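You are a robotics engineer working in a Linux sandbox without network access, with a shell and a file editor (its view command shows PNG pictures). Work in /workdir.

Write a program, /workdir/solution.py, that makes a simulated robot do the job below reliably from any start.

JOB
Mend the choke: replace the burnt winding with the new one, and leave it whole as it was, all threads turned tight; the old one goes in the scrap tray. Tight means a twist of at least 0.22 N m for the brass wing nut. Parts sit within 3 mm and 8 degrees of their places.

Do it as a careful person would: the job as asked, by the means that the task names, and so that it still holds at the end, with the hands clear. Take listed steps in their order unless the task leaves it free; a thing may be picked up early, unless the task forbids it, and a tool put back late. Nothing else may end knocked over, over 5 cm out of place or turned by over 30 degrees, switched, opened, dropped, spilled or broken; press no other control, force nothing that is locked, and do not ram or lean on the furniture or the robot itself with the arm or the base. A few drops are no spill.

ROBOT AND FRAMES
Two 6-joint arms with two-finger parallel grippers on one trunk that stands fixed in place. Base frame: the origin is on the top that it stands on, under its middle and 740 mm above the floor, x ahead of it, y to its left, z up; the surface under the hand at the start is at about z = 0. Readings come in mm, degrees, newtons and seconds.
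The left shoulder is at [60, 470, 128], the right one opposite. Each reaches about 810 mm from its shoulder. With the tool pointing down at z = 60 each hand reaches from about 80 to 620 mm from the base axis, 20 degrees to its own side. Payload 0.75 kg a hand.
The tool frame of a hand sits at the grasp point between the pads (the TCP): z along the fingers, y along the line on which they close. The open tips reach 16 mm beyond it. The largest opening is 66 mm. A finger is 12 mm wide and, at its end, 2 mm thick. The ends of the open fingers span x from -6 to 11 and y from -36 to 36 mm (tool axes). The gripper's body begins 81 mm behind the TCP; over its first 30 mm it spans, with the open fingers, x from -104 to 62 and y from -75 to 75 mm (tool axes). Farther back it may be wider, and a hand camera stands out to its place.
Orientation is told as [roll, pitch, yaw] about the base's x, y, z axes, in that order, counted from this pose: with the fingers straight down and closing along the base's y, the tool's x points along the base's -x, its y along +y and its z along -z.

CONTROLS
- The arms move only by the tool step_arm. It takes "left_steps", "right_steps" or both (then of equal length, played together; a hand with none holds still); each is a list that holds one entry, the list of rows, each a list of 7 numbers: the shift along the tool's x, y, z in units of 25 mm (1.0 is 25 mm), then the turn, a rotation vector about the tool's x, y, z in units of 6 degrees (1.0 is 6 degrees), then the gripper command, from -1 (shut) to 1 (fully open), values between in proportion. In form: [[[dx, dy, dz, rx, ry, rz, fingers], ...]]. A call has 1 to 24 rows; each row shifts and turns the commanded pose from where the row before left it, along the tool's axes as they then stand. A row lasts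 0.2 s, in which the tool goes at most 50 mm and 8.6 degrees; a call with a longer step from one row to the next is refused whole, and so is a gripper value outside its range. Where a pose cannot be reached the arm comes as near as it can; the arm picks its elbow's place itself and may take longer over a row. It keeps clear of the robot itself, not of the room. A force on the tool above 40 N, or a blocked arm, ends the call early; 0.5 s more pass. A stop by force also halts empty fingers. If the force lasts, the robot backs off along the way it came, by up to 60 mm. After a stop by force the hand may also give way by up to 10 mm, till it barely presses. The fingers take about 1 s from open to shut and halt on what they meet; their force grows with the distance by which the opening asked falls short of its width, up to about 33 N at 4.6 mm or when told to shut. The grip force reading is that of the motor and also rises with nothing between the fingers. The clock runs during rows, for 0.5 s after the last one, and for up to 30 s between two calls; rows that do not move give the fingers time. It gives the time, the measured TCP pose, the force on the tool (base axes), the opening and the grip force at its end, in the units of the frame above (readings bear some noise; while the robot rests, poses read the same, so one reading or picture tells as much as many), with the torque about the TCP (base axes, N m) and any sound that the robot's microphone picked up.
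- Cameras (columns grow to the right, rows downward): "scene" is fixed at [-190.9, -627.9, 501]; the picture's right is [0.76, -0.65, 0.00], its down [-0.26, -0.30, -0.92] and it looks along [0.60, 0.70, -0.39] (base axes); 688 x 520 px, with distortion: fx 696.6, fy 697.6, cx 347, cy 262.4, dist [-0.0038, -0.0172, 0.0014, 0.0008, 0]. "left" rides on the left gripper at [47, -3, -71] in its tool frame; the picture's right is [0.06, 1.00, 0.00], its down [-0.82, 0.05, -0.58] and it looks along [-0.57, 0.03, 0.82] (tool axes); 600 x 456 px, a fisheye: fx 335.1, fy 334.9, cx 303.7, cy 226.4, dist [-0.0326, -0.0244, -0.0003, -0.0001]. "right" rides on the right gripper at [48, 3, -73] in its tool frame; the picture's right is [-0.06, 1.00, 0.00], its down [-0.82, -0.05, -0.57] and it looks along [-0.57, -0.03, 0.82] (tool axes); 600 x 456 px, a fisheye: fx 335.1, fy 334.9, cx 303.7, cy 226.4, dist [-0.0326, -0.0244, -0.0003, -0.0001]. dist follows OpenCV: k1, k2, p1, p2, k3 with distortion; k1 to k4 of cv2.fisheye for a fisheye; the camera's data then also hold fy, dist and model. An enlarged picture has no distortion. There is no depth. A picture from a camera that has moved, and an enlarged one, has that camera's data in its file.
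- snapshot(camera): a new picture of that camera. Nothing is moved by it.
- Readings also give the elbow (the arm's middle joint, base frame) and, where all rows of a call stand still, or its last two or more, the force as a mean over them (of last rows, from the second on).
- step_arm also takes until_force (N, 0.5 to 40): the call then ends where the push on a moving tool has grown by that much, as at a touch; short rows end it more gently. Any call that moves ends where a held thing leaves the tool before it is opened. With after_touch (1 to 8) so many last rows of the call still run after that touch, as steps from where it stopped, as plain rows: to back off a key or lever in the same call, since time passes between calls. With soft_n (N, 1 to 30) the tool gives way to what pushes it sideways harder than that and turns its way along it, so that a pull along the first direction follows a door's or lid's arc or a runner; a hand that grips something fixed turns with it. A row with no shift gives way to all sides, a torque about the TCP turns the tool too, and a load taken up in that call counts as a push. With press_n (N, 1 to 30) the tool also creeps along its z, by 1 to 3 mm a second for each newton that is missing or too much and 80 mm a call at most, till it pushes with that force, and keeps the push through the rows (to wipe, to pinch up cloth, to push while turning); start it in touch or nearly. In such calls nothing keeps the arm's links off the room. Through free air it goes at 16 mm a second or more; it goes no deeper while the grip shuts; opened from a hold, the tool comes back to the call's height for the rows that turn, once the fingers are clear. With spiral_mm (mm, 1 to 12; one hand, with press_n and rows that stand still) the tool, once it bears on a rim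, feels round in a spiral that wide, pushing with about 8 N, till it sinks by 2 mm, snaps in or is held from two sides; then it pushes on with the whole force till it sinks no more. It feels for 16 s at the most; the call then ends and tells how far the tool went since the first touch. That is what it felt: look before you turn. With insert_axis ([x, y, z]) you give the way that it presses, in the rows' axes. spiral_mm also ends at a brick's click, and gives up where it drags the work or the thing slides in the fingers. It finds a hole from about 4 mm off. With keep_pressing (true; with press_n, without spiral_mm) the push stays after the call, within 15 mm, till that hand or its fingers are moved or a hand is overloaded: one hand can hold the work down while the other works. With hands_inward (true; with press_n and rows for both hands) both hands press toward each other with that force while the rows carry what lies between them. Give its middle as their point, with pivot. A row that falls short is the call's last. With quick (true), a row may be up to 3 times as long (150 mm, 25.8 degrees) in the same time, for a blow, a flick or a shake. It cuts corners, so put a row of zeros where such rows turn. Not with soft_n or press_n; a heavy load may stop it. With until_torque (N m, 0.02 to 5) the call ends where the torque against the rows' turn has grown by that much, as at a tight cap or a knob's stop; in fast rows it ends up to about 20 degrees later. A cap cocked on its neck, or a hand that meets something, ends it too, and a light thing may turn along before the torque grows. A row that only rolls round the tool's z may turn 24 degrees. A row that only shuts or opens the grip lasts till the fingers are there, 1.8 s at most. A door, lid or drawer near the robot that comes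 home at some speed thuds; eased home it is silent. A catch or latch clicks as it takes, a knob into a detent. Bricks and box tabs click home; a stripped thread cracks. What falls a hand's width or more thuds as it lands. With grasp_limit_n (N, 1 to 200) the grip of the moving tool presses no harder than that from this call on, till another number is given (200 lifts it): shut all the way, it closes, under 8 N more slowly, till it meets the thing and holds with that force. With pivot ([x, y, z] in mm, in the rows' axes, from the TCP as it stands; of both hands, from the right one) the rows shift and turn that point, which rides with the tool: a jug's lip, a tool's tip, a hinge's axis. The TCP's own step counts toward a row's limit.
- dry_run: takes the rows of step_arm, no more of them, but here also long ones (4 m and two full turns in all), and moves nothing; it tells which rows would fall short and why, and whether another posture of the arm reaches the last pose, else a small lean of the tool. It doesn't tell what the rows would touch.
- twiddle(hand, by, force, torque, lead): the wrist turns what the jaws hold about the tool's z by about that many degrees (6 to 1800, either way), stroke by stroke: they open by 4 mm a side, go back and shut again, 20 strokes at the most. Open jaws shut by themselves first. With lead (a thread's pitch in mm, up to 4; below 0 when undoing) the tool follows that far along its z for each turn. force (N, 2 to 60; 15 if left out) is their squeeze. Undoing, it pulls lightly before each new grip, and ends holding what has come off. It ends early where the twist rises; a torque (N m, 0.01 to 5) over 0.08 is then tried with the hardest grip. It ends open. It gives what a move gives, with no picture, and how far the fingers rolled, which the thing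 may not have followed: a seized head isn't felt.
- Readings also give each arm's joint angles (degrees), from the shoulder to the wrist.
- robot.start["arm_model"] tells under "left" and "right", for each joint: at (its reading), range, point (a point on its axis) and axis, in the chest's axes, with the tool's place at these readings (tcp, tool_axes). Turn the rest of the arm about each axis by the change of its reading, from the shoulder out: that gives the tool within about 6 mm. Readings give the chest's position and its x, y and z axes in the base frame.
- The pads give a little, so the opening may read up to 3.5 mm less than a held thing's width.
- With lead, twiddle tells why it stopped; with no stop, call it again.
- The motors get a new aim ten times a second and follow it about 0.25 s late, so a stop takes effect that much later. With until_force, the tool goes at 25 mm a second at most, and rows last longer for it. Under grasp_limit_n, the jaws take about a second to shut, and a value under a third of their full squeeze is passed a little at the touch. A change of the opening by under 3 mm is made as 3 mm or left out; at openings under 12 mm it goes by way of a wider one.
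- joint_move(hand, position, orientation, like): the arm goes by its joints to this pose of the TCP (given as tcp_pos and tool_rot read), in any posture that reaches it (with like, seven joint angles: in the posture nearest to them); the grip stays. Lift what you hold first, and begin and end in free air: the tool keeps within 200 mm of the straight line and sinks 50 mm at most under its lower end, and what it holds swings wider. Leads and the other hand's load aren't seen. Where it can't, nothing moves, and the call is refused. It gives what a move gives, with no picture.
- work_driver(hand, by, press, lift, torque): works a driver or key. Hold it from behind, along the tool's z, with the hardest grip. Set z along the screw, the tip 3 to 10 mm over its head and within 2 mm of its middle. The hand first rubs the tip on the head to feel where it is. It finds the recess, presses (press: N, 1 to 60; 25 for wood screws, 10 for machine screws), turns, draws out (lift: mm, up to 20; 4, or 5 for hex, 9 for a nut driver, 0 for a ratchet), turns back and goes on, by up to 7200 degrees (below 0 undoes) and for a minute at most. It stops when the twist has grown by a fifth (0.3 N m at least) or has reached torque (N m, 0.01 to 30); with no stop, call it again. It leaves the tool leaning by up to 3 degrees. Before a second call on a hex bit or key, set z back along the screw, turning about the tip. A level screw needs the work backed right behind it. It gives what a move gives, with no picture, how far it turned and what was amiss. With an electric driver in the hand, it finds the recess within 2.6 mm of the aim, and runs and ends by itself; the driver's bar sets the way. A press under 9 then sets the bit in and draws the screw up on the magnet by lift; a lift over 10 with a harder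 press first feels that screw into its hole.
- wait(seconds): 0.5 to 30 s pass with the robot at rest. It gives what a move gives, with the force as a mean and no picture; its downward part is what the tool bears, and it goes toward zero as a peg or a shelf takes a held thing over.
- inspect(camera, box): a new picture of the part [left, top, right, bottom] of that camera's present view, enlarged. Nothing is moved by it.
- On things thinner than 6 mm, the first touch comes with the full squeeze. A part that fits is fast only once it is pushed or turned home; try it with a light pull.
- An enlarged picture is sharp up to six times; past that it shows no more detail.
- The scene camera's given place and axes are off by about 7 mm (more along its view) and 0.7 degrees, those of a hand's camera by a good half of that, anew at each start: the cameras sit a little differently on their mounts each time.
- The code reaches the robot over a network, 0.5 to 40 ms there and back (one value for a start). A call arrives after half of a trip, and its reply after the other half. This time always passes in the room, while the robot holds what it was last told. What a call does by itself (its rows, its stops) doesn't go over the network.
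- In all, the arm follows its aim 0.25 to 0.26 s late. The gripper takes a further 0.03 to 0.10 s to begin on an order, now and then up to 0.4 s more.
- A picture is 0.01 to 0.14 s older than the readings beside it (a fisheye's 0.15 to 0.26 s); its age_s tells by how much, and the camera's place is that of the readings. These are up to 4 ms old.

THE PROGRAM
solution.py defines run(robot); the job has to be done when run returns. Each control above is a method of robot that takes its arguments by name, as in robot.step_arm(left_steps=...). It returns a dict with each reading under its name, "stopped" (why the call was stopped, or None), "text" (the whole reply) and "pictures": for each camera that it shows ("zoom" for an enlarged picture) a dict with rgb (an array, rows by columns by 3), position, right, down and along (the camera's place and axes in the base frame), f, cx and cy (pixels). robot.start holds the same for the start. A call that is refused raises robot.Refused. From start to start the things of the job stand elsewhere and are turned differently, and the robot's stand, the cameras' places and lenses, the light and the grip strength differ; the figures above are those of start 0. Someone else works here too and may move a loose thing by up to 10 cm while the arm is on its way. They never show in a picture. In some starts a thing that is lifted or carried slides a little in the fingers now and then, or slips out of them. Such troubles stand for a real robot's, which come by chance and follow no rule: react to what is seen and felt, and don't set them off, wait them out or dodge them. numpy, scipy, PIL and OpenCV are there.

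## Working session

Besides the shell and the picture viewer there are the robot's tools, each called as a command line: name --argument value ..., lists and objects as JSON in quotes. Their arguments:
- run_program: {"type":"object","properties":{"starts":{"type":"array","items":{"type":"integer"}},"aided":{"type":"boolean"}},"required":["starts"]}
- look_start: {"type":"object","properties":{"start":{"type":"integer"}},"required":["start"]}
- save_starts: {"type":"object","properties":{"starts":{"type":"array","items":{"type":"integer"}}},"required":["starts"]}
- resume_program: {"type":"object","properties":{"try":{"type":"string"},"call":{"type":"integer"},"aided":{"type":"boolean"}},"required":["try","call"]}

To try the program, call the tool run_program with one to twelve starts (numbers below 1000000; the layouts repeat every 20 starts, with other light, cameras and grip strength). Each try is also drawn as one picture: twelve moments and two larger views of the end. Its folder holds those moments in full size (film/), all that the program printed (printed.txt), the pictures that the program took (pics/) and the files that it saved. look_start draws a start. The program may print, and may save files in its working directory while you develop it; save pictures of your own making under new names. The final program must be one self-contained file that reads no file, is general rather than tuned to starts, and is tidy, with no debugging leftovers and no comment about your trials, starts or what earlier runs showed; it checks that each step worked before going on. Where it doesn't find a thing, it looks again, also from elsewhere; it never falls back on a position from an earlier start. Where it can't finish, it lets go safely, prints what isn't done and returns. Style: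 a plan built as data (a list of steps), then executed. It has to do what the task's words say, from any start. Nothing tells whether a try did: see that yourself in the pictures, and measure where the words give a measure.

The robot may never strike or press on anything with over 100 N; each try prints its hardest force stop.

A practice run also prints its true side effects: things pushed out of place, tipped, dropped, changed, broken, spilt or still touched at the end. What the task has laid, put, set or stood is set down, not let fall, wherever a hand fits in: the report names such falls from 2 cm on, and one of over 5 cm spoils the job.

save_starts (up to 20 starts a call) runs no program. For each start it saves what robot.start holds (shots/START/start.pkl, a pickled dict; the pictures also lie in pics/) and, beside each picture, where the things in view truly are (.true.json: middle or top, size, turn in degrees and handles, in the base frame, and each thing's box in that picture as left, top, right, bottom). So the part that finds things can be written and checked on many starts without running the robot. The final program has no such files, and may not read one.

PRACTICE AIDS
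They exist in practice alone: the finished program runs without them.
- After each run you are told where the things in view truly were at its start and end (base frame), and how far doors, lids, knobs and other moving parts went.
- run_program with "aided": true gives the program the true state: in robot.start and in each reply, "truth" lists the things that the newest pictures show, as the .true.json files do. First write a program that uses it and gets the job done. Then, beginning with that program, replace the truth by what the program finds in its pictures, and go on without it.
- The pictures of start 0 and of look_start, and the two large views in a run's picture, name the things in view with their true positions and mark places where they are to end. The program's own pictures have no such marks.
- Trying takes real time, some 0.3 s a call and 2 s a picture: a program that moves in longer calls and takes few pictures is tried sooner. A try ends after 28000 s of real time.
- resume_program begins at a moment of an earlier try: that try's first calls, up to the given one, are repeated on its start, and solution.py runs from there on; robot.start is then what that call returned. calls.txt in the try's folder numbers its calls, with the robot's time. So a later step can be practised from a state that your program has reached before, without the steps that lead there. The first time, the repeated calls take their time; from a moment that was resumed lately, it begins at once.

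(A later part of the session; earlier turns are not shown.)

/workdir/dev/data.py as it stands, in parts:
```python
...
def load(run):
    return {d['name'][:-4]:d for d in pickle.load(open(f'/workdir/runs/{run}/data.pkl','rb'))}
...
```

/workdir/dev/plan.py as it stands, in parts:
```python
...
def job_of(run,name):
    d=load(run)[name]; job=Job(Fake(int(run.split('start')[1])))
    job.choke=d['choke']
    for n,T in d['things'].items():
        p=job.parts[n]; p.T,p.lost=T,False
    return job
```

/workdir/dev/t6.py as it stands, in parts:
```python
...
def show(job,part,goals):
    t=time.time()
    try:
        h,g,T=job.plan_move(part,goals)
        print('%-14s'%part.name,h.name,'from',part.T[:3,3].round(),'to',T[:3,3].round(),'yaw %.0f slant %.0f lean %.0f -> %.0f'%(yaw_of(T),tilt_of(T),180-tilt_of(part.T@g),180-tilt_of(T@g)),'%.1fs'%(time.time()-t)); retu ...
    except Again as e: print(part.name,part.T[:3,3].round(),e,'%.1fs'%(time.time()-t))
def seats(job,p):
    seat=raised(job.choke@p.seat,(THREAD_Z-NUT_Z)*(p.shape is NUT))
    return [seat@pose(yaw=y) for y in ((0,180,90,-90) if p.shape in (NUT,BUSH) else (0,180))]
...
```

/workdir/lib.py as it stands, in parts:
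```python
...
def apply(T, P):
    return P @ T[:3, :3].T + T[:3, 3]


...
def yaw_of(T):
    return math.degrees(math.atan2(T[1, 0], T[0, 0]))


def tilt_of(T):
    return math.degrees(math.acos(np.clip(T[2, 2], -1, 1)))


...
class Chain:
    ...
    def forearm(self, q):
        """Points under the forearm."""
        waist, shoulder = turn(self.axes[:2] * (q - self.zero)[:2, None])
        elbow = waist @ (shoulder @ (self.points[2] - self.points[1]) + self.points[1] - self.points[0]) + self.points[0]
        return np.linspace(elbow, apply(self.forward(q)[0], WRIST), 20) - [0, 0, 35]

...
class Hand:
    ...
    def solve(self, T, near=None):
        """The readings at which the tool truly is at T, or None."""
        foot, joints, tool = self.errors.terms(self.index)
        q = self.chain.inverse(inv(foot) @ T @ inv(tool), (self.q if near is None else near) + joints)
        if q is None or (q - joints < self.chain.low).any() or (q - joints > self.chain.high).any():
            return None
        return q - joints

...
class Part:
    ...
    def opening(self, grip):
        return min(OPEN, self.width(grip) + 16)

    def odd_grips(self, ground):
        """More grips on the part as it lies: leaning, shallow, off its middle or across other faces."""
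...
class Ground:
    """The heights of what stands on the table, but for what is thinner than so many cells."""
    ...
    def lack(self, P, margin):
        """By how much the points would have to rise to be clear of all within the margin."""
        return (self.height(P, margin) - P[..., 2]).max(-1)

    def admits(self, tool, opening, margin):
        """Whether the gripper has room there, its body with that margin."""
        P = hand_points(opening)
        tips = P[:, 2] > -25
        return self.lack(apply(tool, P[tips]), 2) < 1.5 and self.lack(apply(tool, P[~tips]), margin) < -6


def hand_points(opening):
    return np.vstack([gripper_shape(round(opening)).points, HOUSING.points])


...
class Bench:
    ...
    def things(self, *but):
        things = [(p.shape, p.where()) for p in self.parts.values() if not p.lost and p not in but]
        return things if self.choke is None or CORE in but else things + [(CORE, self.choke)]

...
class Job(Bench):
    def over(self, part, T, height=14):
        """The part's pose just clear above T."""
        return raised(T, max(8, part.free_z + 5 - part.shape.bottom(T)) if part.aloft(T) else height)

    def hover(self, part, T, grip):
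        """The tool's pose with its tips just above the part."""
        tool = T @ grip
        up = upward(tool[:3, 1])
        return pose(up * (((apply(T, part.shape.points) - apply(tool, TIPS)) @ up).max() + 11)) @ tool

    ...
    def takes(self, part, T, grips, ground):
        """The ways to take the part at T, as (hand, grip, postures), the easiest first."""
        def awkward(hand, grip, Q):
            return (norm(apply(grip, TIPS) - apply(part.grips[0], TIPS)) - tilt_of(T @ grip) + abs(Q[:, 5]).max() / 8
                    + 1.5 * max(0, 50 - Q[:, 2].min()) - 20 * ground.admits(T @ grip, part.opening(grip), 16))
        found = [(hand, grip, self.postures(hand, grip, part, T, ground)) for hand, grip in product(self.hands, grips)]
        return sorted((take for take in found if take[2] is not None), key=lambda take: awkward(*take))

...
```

```bash
cd /workdir && for r in 021_start53 021_start60; do echo == $r; grep -E "^STEP|^DROP|AGAIN|FAILED|^move|oracle|  look |Traceback|left the tool" runs/$r/log.txt | cut -c1-200; done
```

```text
== 021_start53
STEP survey call 0 t 0
STEP undo left nut call 21 t 38.6
STEP dropper left nut call 114 t 190.5
move left nut left [371.39 148.09 114.  ] -91.87 slant 0.00 lean 0.78 0.38
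DROP left nut [-128.   -2.  137.]
  look 0 left nut (array([371., 191.,  10.]), -91.0, 0)
  oracle left nut [0.74] 117.43 o019.jpg err [0.4 1.2 2.7] ttilt 0 at [371.3 192.4   3. ] yaw -92.8 tilt 0.9
  look 1 left nut (array([371., 191.,  10.]), -91.0, 0)
  oracle left nut [0.76] 118.98 o020.jpg err [-0.1  0.7  3. ] ttilt 0 at [370.7 191.9   3.3] yaw -92.6 tilt 0.5
  look 2 left nut (array([371., 191.,  10.]), -91.0, 0)
  oracle left nut [0.73] 117.32 o021.jpg err [0.8 0.8 3.1] ttilt 0 at [371.7 192.    3.4] yaw -92.4 tilt 1.0
STEP park left nut call 130 t 216.2
STEP dropper left bush call 130 t 216.2
move left bush left [371.39 148.09 105.  ] -91.87 slant 0.00 lean 0.00 0.00
DROP left bush [-52. -18. 137.]
  look 3 left bush (array([ -98.,  131., -387.]), -104.0, 118)
  look 4 left bush (array([ -98.,  131., -387.]), -104.0, 118)
  look 5 left bush (array([ -98.,  131., -387.]), -104.0, 118)
  oracle left bush [0.03 0.03 0.02 0.02 0.03 0.03] 8.58 o025.jpg err [-0.6  2.3  1.6] ttilt 118 at [-100.8  137.1 -383.3] yaw 30.8 tilt 117.7
  look 6 left bush (array([ -98.,  131., -387.]), -104.0, 118)
  look 7 left bush (array([ -98.,  131., -387.]), -104.0, 118)
  look 8 left bush (array([ -98.,  131., -387.]), -104.0, 118)
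  oracle left bush [0.03 0.03 0.02 0.03 0.02 0.02] 8.52 o026.jpg err [-1.7  1.7  1. ] ttilt 118 at [-103.2  135.5 -383.9] yaw -124.6 tilt 118.7
  look 9 left bush (array([ -98.,  131., -387.]), -104.0, 118)
  look 10 left bush (array([ -98.,  131., -387.]), -104.0, 118)
  look 11 left bush (array([ -98.,  131., -387.]), -104.0, 118)
  oracle left bush [0.02 0.02 0.02 0.02 0.02 0.02] 11.99 o027.jpg err [ 0.1  1.  -0.3] ttilt 118 at [ -97.8  136.2 -385. ] yaw 166.3 tilt 121.0
  look 12 left bush (array([ -98.,  131., -387.]), -104.0, 118)
  look 13 left bush (array([ -98.,  131., -387.]), -104.0, 118)
  look 14 left bush (array([ -98.,  131., -387.]), -104.0, 118)
  oracle left bush [0.03 0.04 0.04 0.03 0.03 0.03] 5.06 o028.jpg err [ 2.1 -1.7 -0. ] ttilt 118 at [ -97.2  125.6 -385. ] yaw 144.4 tilt 117.0
  look 15 left bush (array([ -98.,  131., -387.]), -104.0, 118)
  look 16 left bush (array([ -98.,  131., -387.]), -104.0, 118)
  look 17 left bush (array([ -98.,  131., -387.]), -104.0, 118)
  oracle left bush [0. 0. 0. 0. 0. 0.] 0.00 o029.jpg err [-0.4  1.7  1.1] ttilt 118 at [ -97.6  136.9 -383.9] yaw 176.6 tilt 116.2
  look 18 left bush (array([ -98.,  131., -387.]), -104.0, 118)
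  look 19 left bush (array([ -98.,  131., -387.]), -104.0, 118)
  look 20 left bush (array([ -98.,  131., -387.]), -104.0, 118)
  look 21 left bush (array([ -98.,  131., -387.]), -104.0, 118)
  look 22 left bush (array([ -98.,  131., -387.]), -104.0, 118)
  look 23 left bush (array([ -98.,  131., -387.]), -104.0, 118)
  oracle left bush [0.01 0.01 0.01 0.01 0.01 0.01] 6.32 o030.jpg err [-2.1  1.1  1.6] ttilt 118 at [-104.3  131.5 -383.3] yaw 102.0 tilt 118.0
  look 24 left bush (array([ -98.,  131., -387.]), -104.0, 118)
  oracle left bush [0.01 0.01 0.01 0.01 0.01 0.01] 6.81 o031.jpg err [-1.9  1.2  0.6] ttilt 118 at [ -99.8  136.6 -384.3] yaw -10.2 tilt 117.7
  look 25 left bush (array([ -98.,  131., -387.]), -104.0, 118)
FAILED ('dropper', 'left bush') the left bush is not to be seen
STEP undo right nut call 204 t 356.5
STEP park right nut call 293 t 502.6
move right nut right [ 295. -105.    0.] -94.78 slant 0.00 lean 0.45 0.40
STEP park right bush call 303 t 517.0
move right bush right [235. -90.   0.] -91.87 slant 0.00 lean 0.00 0.00
STEP dropper bar call 329 t 552.9
move bar left [368.59  62.14  96.  ] -91.87 slant 0.00 lean 0.00 0.00
DROP bar [ -1. -36. 136.]
  look 26 bar (array([369.,  62., 101.]), -90.0, 0)
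  oracle bar [0.35] 190.02 o058.jpg err [-3.3 -3.5  4. ] ttilt 0 at [366.3  59.4 100.7] yaw 91.8 tilt 16.7
  look 27 bar (array([369.,  62., 101.]), -90.0, 0)
  oracle bar [0.74 0.73] 148.25 o059.jpg err [-4.9  1.5  3.4] ttilt 0 at [365.4  63.7 100.2] yaw -91.8 tilt 21.8
  look 28 bar (array([369.,  62., 101.]), -90.0, 0)
  oracle bar [0.25] 200.24 o060.jpg err [-1.8  0.4  1.4] ttilt 0 at [367.1  62.6  97.9] yaw 93.0 tilt 3.5
STEP dropper bar call 358 t 596.0
move bar left [368.59  62.14  96.  ] -91.87 slant 0.00 lean 21.76 0.00
AGAIN the fingers missed the bar
move bar left [368.59  62.14  96.  ] -91.87 slant 0.00 lean 16.19 0.00
AGAIN the fingers missed the bar
move bar left [368.59  62.14  96.  ] -91.87 slant 0.00 lean 15.66 0.00
AGAIN the fingers missed the bar
move bar left [368.59  62.14  96.  ] -91.87 slant 0.00 lean 13.98 0.00
AGAIN the fingers missed the bar
move bar left [368.59  62.14  96.  ] -91.87 slant 0.00 lean 15.22 0.00
AGAIN the fingers missed the bar
move bar left [368.59  62.14  96.  ] -91.87 slant 0.00 lean 10.69 0.00
AGAIN the fingers missed the bar
move bar left [368.59  62.14  96.  ] -91.87 slant 0.00 lean 3.48 0.00
AGAIN the fingers missed the bar
move bar left [368.59  62.14  96.  ] -91.87 slant 0.00 lean 0.34 0.00
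AGAIN the fingers missed the bar
FAILED ('dropper', 'bar') the fingers missed the bar
STEP dropper yoke call 506 t 774.0
move yoke left [368.59  62.14  74.  ] -91.87 slant 0.00 lean 0.00 0.00
DROP yoke [  2. -27.  96.]
  look 29 yoke (array([369.,  62.,  85.]), -90.0, 0)
  oracle yoke [0.34] 113.27 o088.jpg err [-4.  -1.  -2.8] ttilt 0 at [364.7  61.5  71.2] yaw 87.0 tilt 1.5
  look 30 yoke (array([369.,  62.,  85.]), -90.0, 0)
  oracle yoke [0.58] 172.78 o089.jpg err [-11.6   6.1  -0.3] ttilt 0 at [355.   68.3  74. ] yaw 87.6 tilt 11.7
  look 31 yoke (array([369.,  62.,  85.]), -90.0, 0)
  oracle yoke [0.42] 111.14 o090.jpg err [-1.2 -0.9 -2.2] ttilt 0 at [367.6  62.2  71.8] yaw -92.5 tilt 4.8
STEP dropper yoke call 534 t 810.2
AGAIN no hand can take the yoke to its place
AGAIN no hand can take the yoke to its place
AGAIN no hand can take the yoke to its place
AGAIN no hand can take the yoke to its place
AGAIN no hand can take the yoke to its place
AGAIN no hand can take the yoke to its place
AGAIN no hand can take the yoke to its place
AGAIN no hand can take the yoke to its place
FAILED ('dropper', 'yoke') no hand can take the yoke to its place
STEP scrap burnt winding call 548 t 825.0
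move burnt winding left [205.   0.   0.] -91.87 slant 0.00 lean 0.00 0.00
AGAIN the choke is not seen at its place
move burnt winding left [205.   0.   0.] -91.24 slant 0.00 lean 0.43 0.00
AGAIN the choke is not seen at its place
move burnt winding left [205.   0.   0.] -90.90 slant 0.00 lean 0.74 0.00
AGAIN the choke is not seen at its place
move burnt winding left [205.   0.   0.] -90.86 slant 0.00 lean 0.89 0.00
AGAIN the choke is not seen at its place
move burnt winding left [205.   0.   0.] -90.76 slant 0.00 lean 1.01 0.00
AGAIN the choke is not seen at its place
AGAIN no hand can take the burnt winding to its place
AGAIN no hand can take the burnt winding to its place
AGAIN no hand can take the burnt winding to its place
FAILED ('scrap', 'burnt winding') no hand can take the burnt winding to its place
STEP dropper new winding call 611 t 900.5
move new winding left [475. 210.   0.] 10.77 slant 0.00 lean 24.00 25.04
move new winding left [368.59  62.14  26.  ] -91.87 slant 0.00 lean 2.18 0.00
DROP new winding [ 1.  9. 85.]
  look 32 new winding (array([535.,  54.,  23.]), 11.0, 0)
  oracle new winding [0.02 0.02 0.02 0.02] 179.75 o107.jpg err [0.1 1.3 1.8] ttilt 0 at [535.1  56.1   1.8] yaw 164.5 tilt 3.0
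  look 33 new winding (array([535.,  54.,  23.]), 11.0, 0)
  oracle new winding [0.02 0.02] 425.80 o108.jpg err [ 4.  -1.6  1. ] ttilt 0 at [537.7  52.8   1. ] yaw 59.5 tilt 4.6
  look 34 new winding (array([535.,  54.,  23.]), 11.0, 0)
  oracle new winding [0.02 0.01 0.02 0.02 0.02] 243.41 o109.jpg err [1.3 1.2 2.3] ttilt 0 at [536.4  53.8   2.3] yaw 160.4 tilt 2.7
  look 35 new winding (array([535.,  54.,  23.]), 11.0, 0)
  look 36 new winding (array([535.,  54.,  23.]), 11.0, 0)
  oracle new winding [0.02 0.02 0.02 0.02 0.02 0.02] 445.19 o110.jpg err [ 2.4 -1.7  2.4] ttilt 0 at [538.2  51.9   2.5] yaw 150.9 tilt 1.1
  look 37 new winding (array([535.,  54.,  23.]), 11.0, 0)
  look 38 new winding (array([535.,  54.,  23.]), 11.0, 0)
  oracle new winding [0.02 0.02 0.02] 360.33 o111.jpg err [1.  0.2 1.7] ttilt 0 at [535.7  55.2   1.7] yaw 42.0 tilt 3.6
  look 39 new winding (array([535.,  54.,  23.]), 11.0, 0)
  oracle new winding [0.06 0.08 0.08 0.09] 229.33 o112.jpg err [-0.4  2.4 -3.1] ttilt 0 at [533.5  52.9  -2.8] yaw 68.5 tilt 9.0
  look 40 new winding (array([535.,  54.,  23.]), 11.0, 0)
  oracle new winding [0.01 0.02 0.02 0.02 0.02] 277.86 o113.jpg err [ 0.8  2.5 -1.6] ttilt 0 at [535.8  56.1  -1.6] yaw 73.8 tilt 1.1
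  look 41 new winding (array([535.,  54.,  23.]), 11.0, 0)
  look 42 new winding (array([535.,  54.,  23.]), 11.0, 0)
  oracle new winding [0.01 0.01 0.01] 218.07 o114.jpg err [ 2.7 -2.   0.5] ttilt 0 at [539.2  50.7   0.5] yaw 30.8 tilt 3.8
  look 43 new winding (array([535.,  54.,  23.]), 11.0, 0)
  look 44 new winding (array([535.,  54.,  23.]), 11.0, 0)
  oracle new winding [0.01 0.01] 304.26 o115.jpg err [-2.3  2.8  1.3] ttilt 0 at [532.5  55.9   1.3] yaw 156.0 tilt 2.6
  look 45 new winding (array([535.,  54.,  23.]), 11.0, 0)
  look 46 new winding (array([535.,  54.,  23.]), 11.0, 0)
  look 47 new winding (array([535.,  54.,  23.]), 11.0, 0)
  look 48 new winding (array([535.,  54.,  23.]), 11.0, 0)
  oracle new winding [0.02 0.01 0.01 0.01 0.01 0.01] 104.88 o116.jpg err [-2.5  3.4  1.6] ttilt 0 at [533.9  55.5   1.6] yaw 166.5 tilt 4.7
  look 49 new winding (array([535.,  54.,  23.]), 11.0, 0)
  look 50 new winding (array([535.,  54.,  23.]), 11.0, 0)
  oracle new winding [0.02 0.02 0.02] 112.85 o117.jpg err [ 1.9 -0.3  0.3] ttilt 0 at [538.7  53.1   0.4] yaw 3.8 tilt 3.6
  look 51 new winding (array([535.,  54.,  23.]), 11.0, 0)
  look 52 new winding (array([535.,  54.,  23.]), 11.0, 0)
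  look 53 new winding (array([535.,  54.,  23.]), 11.0, 0)
  look 54 new winding (array([535.,  54.,  23.]), 11.0, 0)
FAILED ('dropper', 'new winding') the new winding is not to be seen
STEP clear call 728 t 1103.7
== 021_start60
STEP survey call 0 t 0
STEP undo left nut call 25 t 49.6
STEP dropper left nut call 116 t 197.3
move left nut left [305.38  80.38 114.  ] -90.59 slant 0.00 lean 0.46 0.21
DROP left nut [-89.   8. 137.]
  look 0 left nut (array([287., 109.,   7.]), 161.0, 90)
  oracle left nut [0.76 0.77 0.77 0.76 0.74 0.76] 87.32 o019.jpg err [ 0.1  0.2 -2.2] ttilt 90 at [289.9 117.9   4.5] yaw -18.6 tilt 88.4
  look 1 left nut (array([287., 109.,   7.]), 161.0, 90)
  oracle left nut [0.7  0.72 0.66 0.72 0.73 0.67] 105.10 o020.jpg err [ 0.   1.2 -1.6] ttilt 90 at [289.9 118.9   5.4] yaw 160.7 tilt 89.6
  look 2 left nut (array([287., 109.,   7.]), 161.0, 90)
  oracle left nut [0.78 0.74 0.76 0.72 0.76 0.34] 89.07 o021.jpg err [ 0.  -0.1  0.2] ttilt 90 at [289.8 117.6   6.4] yaw 160.8 tilt 85.2
STEP park left nut call 134 t 233.1
STEP dropper left bush call 134 t 233.1
move left bush left [305.38  80.38 105.  ] -90.59 slant 0.00 lean 0.00 0.00
DROP left bush [-92.   6. 136.]
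  look 3 left bush (array([430., 203.,   5.]), -12.0, 180)
  oracle left bush [0.83 0.83 0.82 0.83 0.82 0.82] 31.00 o025.jpg err [0.1 0.8 2.2] ttilt 180 at [429.7 203.8  11.7] yaw -59.8 tilt 179.2
  look 4 left bush (array([430., 203.,   5.]), -12.0, 180)
  look 5 left bush (array([430., 203.,   5.]), -12.0, 180)
STEP dropper left bush call 166 t 285.1
move left bush left [305.38  80.38 105.  ] -90.59 slant 0.00 lean 0.77 0.00
DROP left bush [-80.  -2. 138.]
  look 6 left bush (array([300.,  56., 110.]), 40.0, 0)
  oracle left bush [0.8  0.8  0.8  0.79 0.79 0.8 ] 84.73 o029.jpg err [0.6 0.5 1.5] ttilt 0 at [300.7  57.  107. ] yaw -106.5 tilt 0.4
  look 7 left bush (array([300.,  56., 110.]), 40.0, 0)
  oracle left bush [0.68 0.68 0.68 0.67 0.68 0.67] 82.61 o030.jpg err [0.4 0.7 1.4] ttilt 0 at [300.6  57.1 106.9] yaw 2.2 tilt 0.3
  look 8 left bush (array([300.,  56., 110.]), 40.0, 0)
  oracle left bush [0.76 0.76 0.76 0.76 0.76 0.75] 84.63 o031.jpg err [0.7 0.2 1.7] ttilt 0 at [300.8  56.6 107.2] yaw -107.0 tilt 0.2
STEP park left bush call 203 t 346.4
move left bush left [190.  90.   0.] -106.96 slant 0.00 lean 0.24 0.00
STEP undo right nut call 229 t 379.6
STEP park right nut call 316 t 526.4
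move right nut right [ 235. -165.    0.] -95.24 slant 0.00 lean 0.67 0.23
STEP park right bush call 327 t 541.2
move right bush right [190. -90.   0.] -90.59 slant 0.00 lean 0.00 0.00
STEP dropper bar call 350 t 571.1
move bar left [304.5   -5.62  96.  ] -90.59 slant 0.00 lean 0.00 0.00
DROP bar [  0. -18. 137.]
  look 9 bar (array([220.,  -2.,   5.]), -86.0, 0)
  oracle bar [0.89] 154.34 o063.jpg err [-0.5  0.4  0.5] ttilt 0 at [218.6  -1.3   1. ] yaw -86.8 tilt 4.6
  look 10 bar (array([220.,  -2.,   5.]), -86.0, 0)
  oracle bar [0.57] 188.88 o064.jpg err [-1.3  1.2  2.2] ttilt 0 at [218.2  -0.8   2.7] yaw 94.0 tilt 3.1
  look 11 bar (array([220.,  -2.,   5.]), -86.0, 0)
  oracle bar [0.82] 109.42 o065.jpg err [ 0.5  0.3 -1.3] ttilt 0 at [220.1  -1.5  -0.8] yaw 93.4 tilt 1.0
STEP dropper bar call 383 t 624.5
AGAIN no hand can take the bar to its place
AGAIN no hand can take the bar to its place
AGAIN no hand can take the bar to its place
AGAIN no hand can take the bar to its place
AGAIN no hand can take the bar to its place
AGAIN no hand can take the bar to its place
AGAIN no hand can take the bar to its place
AGAIN no hand can take the bar to its place
FAILED ('dropper', 'bar') no hand can take the bar to its place
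STEP dropper yoke call 399 t 651.4
move yoke left [304.5   -5.62  74.  ] -90.59 slant 0.00 lean 0.00 0.00
DROP yoke [ -7. -54.  95.]
  look 12 yoke (array([251.,   4.,  13.]), -89.0, 11)
  oracle yoke [0.89 0.89 0.9 ] 138.63 o069.jpg err [-0.4  0.2  1.1] ttilt 11 at [251.3   4.3   3.2] yaw -89.3 tilt 6.1
  look 13 yoke (array([251.,   4.,  13.]), -89.0, 11)
  oracle yoke [0.89 0.89 0.61 0.89] 195.07 o070.jpg err [0.  0.4 0.8] ttilt 11 at [252.5   4.3   3. ] yaw 90.5 tilt 9.9
  look 14 yoke (array([251.,   4.,  13.]), -89.0, 11)
  oracle yoke [0.82 0.82 0.89 0.89] 189.96 o071.jpg err [-1.  -0.7  0.8] ttilt 11 at [251.6   3.3   3. ] yaw 90.5 tilt 10.2
STEP dropper yoke call 437 t 702.4
AGAIN no hand can take the yoke to its place
AGAIN no hand can take the yoke to its place
AGAIN no hand can take the yoke to its place
AGAIN no hand can take the yoke to its place
AGAIN no hand can take the yoke to its place
AGAIN no hand can take the yoke to its place
AGAIN no hand can take the yoke to its place
AGAIN no hand can take the yoke to its place
FAILED ('dropper', 'yoke') no hand can take the yoke to its place
STEP scrap burnt winding call 451 t 718.0
move burnt winding right [ 360.6  -276.29    4.  ] -90.52 slant 0.00 lean 0.00 0.00
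STEP dropper new winding call 475 t 755.2
move new winding left [304.5   -5.62  26.  ] -90.59 slant 0.00 lean 0.25 0.00
DROP new winding [ -1. -25.  87.]
  look 15 new winding (array([237., -14.,  45.]), -87.0, 90)
  oracle new winding [0.7  0.34 0.39 0.68 0.39 0.35] 178.81 o081.jpg err [-0.8  0.3  1.6] ttilt 90 at [213.7 -14.6  46.9] yaw -78.0 tilt 90.8
  look 16 new winding (array([237., -14.,  45.]), -87.0, 90)
  oracle new winding [0.29 0.4  0.38 0.67 0.25 0.3 ] 236.81 o082.jpg err [-0.4  0.7  0.9] ttilt 90 at [259.9 -12.1  46. ] yaw 94.7 tilt 90.1
  look 17 new winding (array([237., -14.,  45.]), -87.0, 90)
  oracle new winding [0.37 0.76 0.36 0.56 0.37 0.38] 303.42 o083.jpg err [ 2.6 -0.4 -8.1] ttilt 90 at [263.  -13.3  36.5] yaw -26.3 tilt 89.1
STEP dropper new winding call 511 t 817.9
move new winding left [220.  180.   13.7] 63.60 slant 36.22 lean 0.91 53.78
AGAIN the new winding has been turned over
  look 18 new winding (array([223., 184.,  23.]), -31.0, 0)
  oracle new winding [0.77 0.65] 353.52 o089.jpg err [ 0.9 -0.3 -0.2] ttilt 0 at [225.1 183.5  -0.2] yaw 148.5 tilt 2.1
move new winding left [304.5   -5.62  26.  ] -90.59 slant 0.00 lean 2.12 0.00
DROP new winding [-1. 12. 86.]
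  look 19 new winding (array([316.,  -7., 108.]), 90.0, 2)
  oracle new winding [0.23 0.23 0.16 0.2  0.22] 476.55 o093.jpg err [-3.   3.1 -0.2] ttilt 2 at [313.1  -4.   84.9] yaw 177.0 tilt 1.2
  look 20 new winding (array([316.,  -7., 108.]), 90.0, 2)
  oracle new winding [0.15 0.17 0.17 0.16] 362.60 o094.jpg err [ 1.1  0.2 -0.2] ttilt 2 at [315.5  -8.   84.9] yaw 87.2 tilt 6.3
  look 21 new winding (array([316.,  -7., 108.]), 90.0, 2)
  oracle new winding [0.38 0.34 0.37 0.29] 327.87 o095.jpg err [-0.6 -0.2 -5.5] ttilt 2 at [314.9  -6.9  79.5] yaw 179.1 tilt 2.3
  look 22 new winding (array([316.,  -7., 108.]), 90.0, 2)
  look 23 new winding (array([316.,  -7., 108.]), 90.0, 2)
  oracle new winding [0.3  0.22 0.31 0.29] 135.22 o096.jpg err [-4.4 -1.9  1. ] ttilt 2 at [314.9 -10.3  86.2] yaw 95.3 tilt 8.3
  look 24 new winding (array([316.,  -7., 108.]), 90.0, 2)
  look 25 new winding (array([316.,  -7., 108.]), 90.0, 2)
  look 26 new winding (array([316.,  -7., 108.]), 90.0, 2)
  look 27 new winding (array([316.,  -7., 108.]), 90.0, 2)
  look 28 new winding (array([316.,  -7., 108.]), 90.0, 2)
  oracle new winding [0.45 0.47 0.46 0.34] 157.94 o097.jpg err [-0.  -4.1 -2.3] ttilt 2 at [314.6 -10.3  82.8] yaw 88.2 tilt 4.7
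  look 29 new winding (array([316.,  -7., 108.]), 90.0, 2)
  look 30 new winding (array([316.,  -7., 108.]), 90.0, 2)
  look 31 new winding (array([316.,  -7., 108.]), 90.0, 2)
  look 32 new winding (array([316.,  -7., 108.]), 90.0, 2)
  look 33 new winding (array([316.,  -7., 108.]), 90.0, 2)
  look 34 new winding (array([316.,  -7., 108.]), 90.0, 2)
  look 35 new winding (array([316.,  -7., 108.]), 90.0, 2)
  look 36 new winding (array([316.,  -7., 108.]), 90.0, 2)
  look 37 new winding (array([316.,  -7., 108.]), 90.0, 2)
FAILED ('dropper', 'new winding') the new winding is not to be seen
STEP clear call 638 t 1043.2
```

View /workdir/runs/021_start53/film.png

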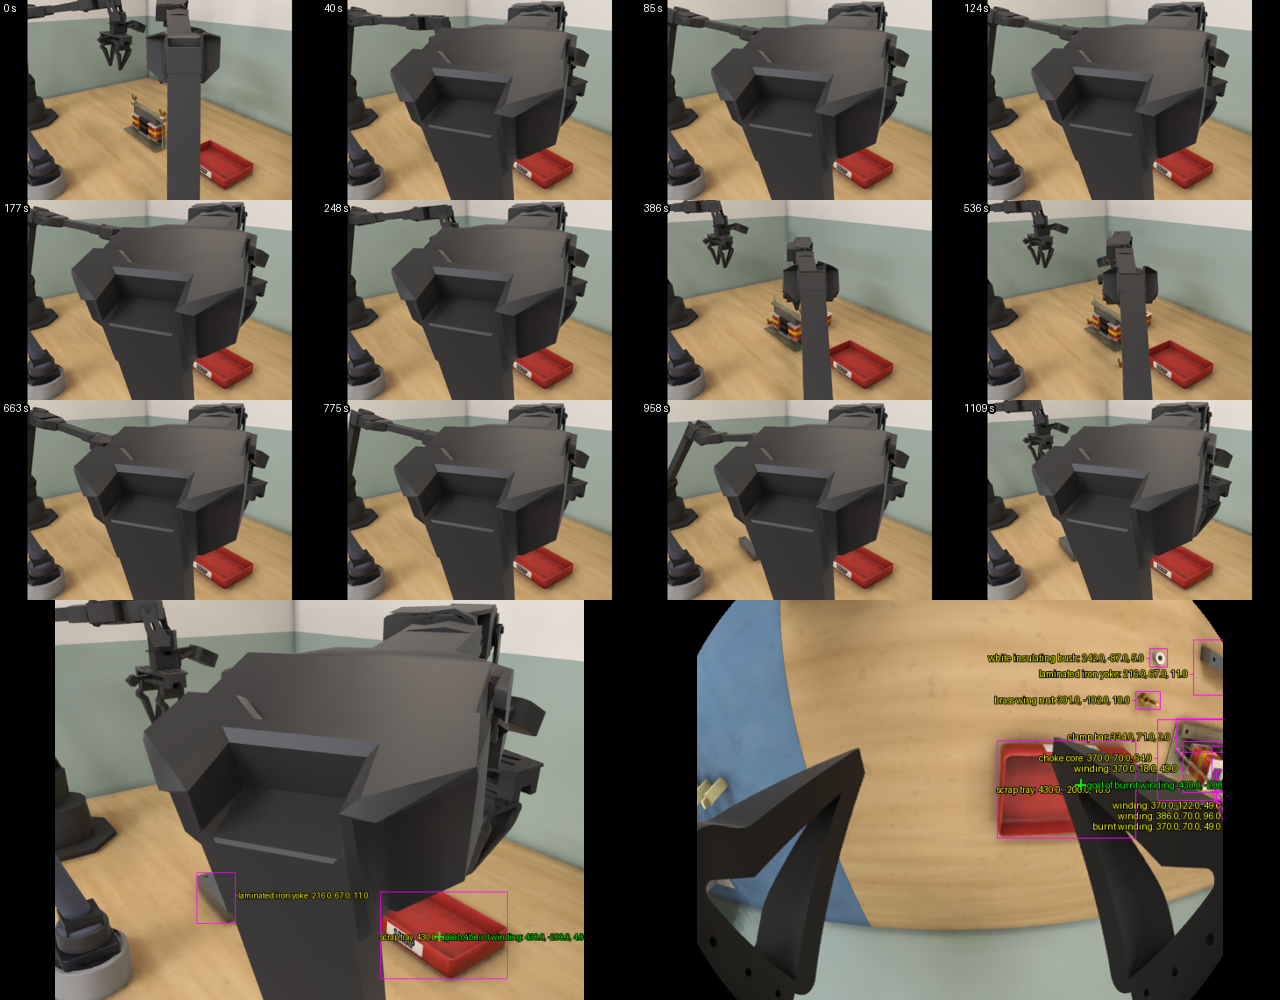

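```bash
cd /workdir && cat dev/plan.py dev/t7.py dev/t6.py; cat dev/mont.py
```

```text
from data import *
import lib
lib.note=lambda *a,**k:None
class Fake:
    class Refused(Exception): pass
    def __init__(s,n): s.start=pickle.load(open(f'/workdir/shots/{n%20}/start.pkl','rb'))
def job_of(run,name):
    d=load(run)[name]; job=Job(Fake(int(run.split('start')[1])))
    job.choke=d['choke']
    for n,T in d['things'].items():
        p=job.parts[n]; p.T,p.lost=T,False
    return job
from t6 import *
import io,contextlib
rng=np.random.default_rng(int(sys.argv[1])); side=len(sys.argv)>2
runs=['020_start%d'%s for s in (47,48,49,51,52,53,54,55,56,57,58,59)]
n=bad=odd=0
for run in runs[int(sys.argv[1])%2::2]:
    job=job_of(run,'o004')
    for st in PLAN:
        if st[0] not in('park','scrap','seat'): continue
        p=job.parts[st[1]]
        goals=[] if st[0]=='park' else trays(job) if st[0]=='scrap' else seats(job,p)
        if st[0]=='seat' and not (side and p.shape is NUT):
            T0=p.T; g=Ground(job.things(p))
            for k in range(2 if side else 6):
                while 1:
                    a=rng.uniform(0,6.3); r=rng.uniform(50,100)
                    T=pose(T0[:3,3]*[1,1,0]+[r*np.cos(a),r*np.sin(a),0],yaw=yaw_of(T0)+rng.uniform(-30,30))
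                    if side: T=T@pose(R=turn([90,0,0])); T=raised(T,-p.shape.bottom(T))
                    if g.height(apply(T,p.shape.points),8).max()==0: break
                p.T=T; f=io.StringIO()
                with contextlib.redirect_stdout(f): R=show(job,p,goals)
                n+=1; bad+=R is None
                if R is None or side or 'lean 0' not in f.getvalue(): odd+=1; print(run[-2:],f.getvalue().strip(),'' if R is not None else ('choke',job.choke[:2,3].round(),'yaw',round(yaw_of(T))))
            p.T=T0
        for _ in range(3):
            with contextlib.redirect_stdout(io.StringIO()): T=show(job,p,goals)
            if T is None: print('BASE FAIL',run,st); break
            p.T=T
            if not goals or any(T is g for g in goals): break
print(n,'odd',odd,'bad',bad)
from plan import *
import time
def show(job,part,goals):
    t=time.time()
    try:
        h,g,T=job.plan_move(part,goals)
        print('%-14s'%part.name,h.name,'from',part.T[:3,3].round(),'to',T[:3,3].round(),'yaw %.0f slant %.0f lean %.0f -> %.0f'%(yaw_of(T),tilt_of(T),180-tilt_of(part.T@g),180-tilt_of(T@g)),'%.1fs'%(time.time()-t)); return T
    except Again as e: print(part.name,part.T[:3,3].round(),e,'%.1fs'%(time.time()-t))
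def seats(job,p):
    seat=raised(job.choke@p.seat,(THREAD_Z-NUT_Z)*(p.shape is NUT))
    return [seat@pose(yaw=y) for y in ((0,180,90,-90) if p.shape in (NUT,BUSH) else (0,180))]
def trays(job): return [flat(job.parts['tray'].T)@pose([0,0,4],yaw=y) for y in (0,180,90,-90)]
def whole(job):
    for st in PLAN:
        if st[0] not in('park','scrap','seat'): continue
        p=job.parts[st[1]]
        goals=[] if st[0]=='park' else trays(job) if st[0]=='scrap' else seats(job,p)
        for _ in range(3):
            T=show(job,p,goals)
            if T is None: return
            p.T=T
            if not goals or any(T is g for g in goals): break
if __name__=='__main__':
    for run in sys.argv[1:]:
        print('==',run); whole(job_of(run,'o004'))
import sys
from PIL import Image, ImageDraw
def mont(files, out='/tmp/m.png', cols=3, size=(600,456)):
    rows=(len(files)+cols-1)//cols
    M=Image.new('RGB',(size[0]*min(cols,len(files)),size[1]*rows))
    for i,f in enumerate(files):
        im=Image.open(f).convert('RGB'); k=min(size[0]/im.size[0],size[1]/im.size[1])
        im=im.resize((int(im.size[0]*k),int(im.size[1]*k)),Image.LANCZOS)
        ImageDraw.Draw(im).text((3,3),f.split('/')[-1],fill=(0,255,0))
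        M.paste(im,((i%cols)*size[0],(i//cols)*size[1]))
    M.save(out)
if __name__=='__main__':
    a=sys.argv[1:]; cols=3; size=(600,456)
    while a[0].startswith('-'):
        if a[0]=='-c': cols=int(a[1])
        if a[0]=='-s': size=tuple(int(v) for v in a[1].split('x'))
        a=a[2:]
    mont(a,cols=cols,size=size)
```

```bash
cd /workdir && python3 dev/mont.py runs/021_start60/o063.jpg runs/021_start60/o070.jpg runs/021_start60/o082.jpg runs/021_start60/o095.jpg 2>&1 | tail -3
```

```text
(no output)
```

```bash
cd /workdir && python3 dev/mont.py -c 1 -s 1200x500 runs/021_start60/o063.jpg runs/021_start60/o070.jpg runs/021_start60/o082.jpg runs/021_start60/o095.jpg && cat > dev/t9.py <<'E'
from t6 import *
run,name,pn=sys.argv[1:4]
job=job_of(run,name); d=load(run)[name]; p=job.parts[pn]; p.T,p.lost=d['T'],False
print(job.choke[:3,3],yaw_of(job.choke),p.T[:3,3],yaw_of(p.T),tilt_of(p.T))
g=Ground(job.things(p))
for nm,G in (('usual',p.grips),('odd',p.odd_grips(g))):
    print(nm,len(G),'admits',sum(g.admits(p.T@x,p.opening(x),8) for x in G),'takes',len(job.takes(p,p.T,G,g)))
for x in p.grips:
    P=hand_points(p.opening(x)); tips=P[:,2]>-25; t=p.T@x
    print(g.lack(apply(t,P[tips]),2),g.lack(apply(t,P[~tips]),8))
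    for h in job.hands:
        for tool in (t,job.hover(p,p.T,x),job.over(p,p.T)@x):
            q=h.solve(tool); print(h.name,q, q is not None and g.lack(h.chain.forearm(q),40))
show(job,p,seats(job,p))
E
cd dev && python3 t9.py 021_start60 o065 bar
```

```text
[304.5   -5.62   0.  ] -90.5873130223428 [220.12  -1.53  -0.81] 93.39670087924918 1.0241342363728878
usual 2 admits 0 takes 0
odd 42 admits 0 takes 0
-0.8433766674394256 -3.178194111508958
left [ 71.53  34.69  79.67  -0.87  64.99 165.25] -182.14223893062396
left [ 71.57  33.2   78.45  -0.86  67.69 165.24] -200.81216349678658
left [ 71.53  33.57  78.76  -0.86  67.01 165.22] -196.1422389245367
right [ 71.71  35.5   78.2   -1.14  66.36 -21.29] -182.1422389306253
right [ 71.74  34.02  76.99  -1.11  69.05 -21.31] -200.81216350232833
right [ 71.71  34.39  77.29  -1.12  68.38 -21.33] -196.14223893062422
-0.8314279244517948 -3.1724703914096466
left [ 71.68  35.61  78.    -0.9   65.83 -14.6 ] -182.17637819630102
left [ 71.72  34.15  76.77  -0.88  68.51 -14.61] -200.8121635023277
left [ 71.68  34.51  77.08  -0.88  67.85 -14.63] -196.17637819630193
right [ 71.47  34.63  79.77  -1.11  65.58 158.48] -182.17637818840507
right [ 71.51  33.13  78.57  -1.08  68.27 158.46] -200.81216349688617
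right [ 71.47  33.51  78.86  -1.09  67.61 158.44] -196.17637819045154
bar [220.  -2.  -1.] no hand can take the bar to its place 0.1s
```

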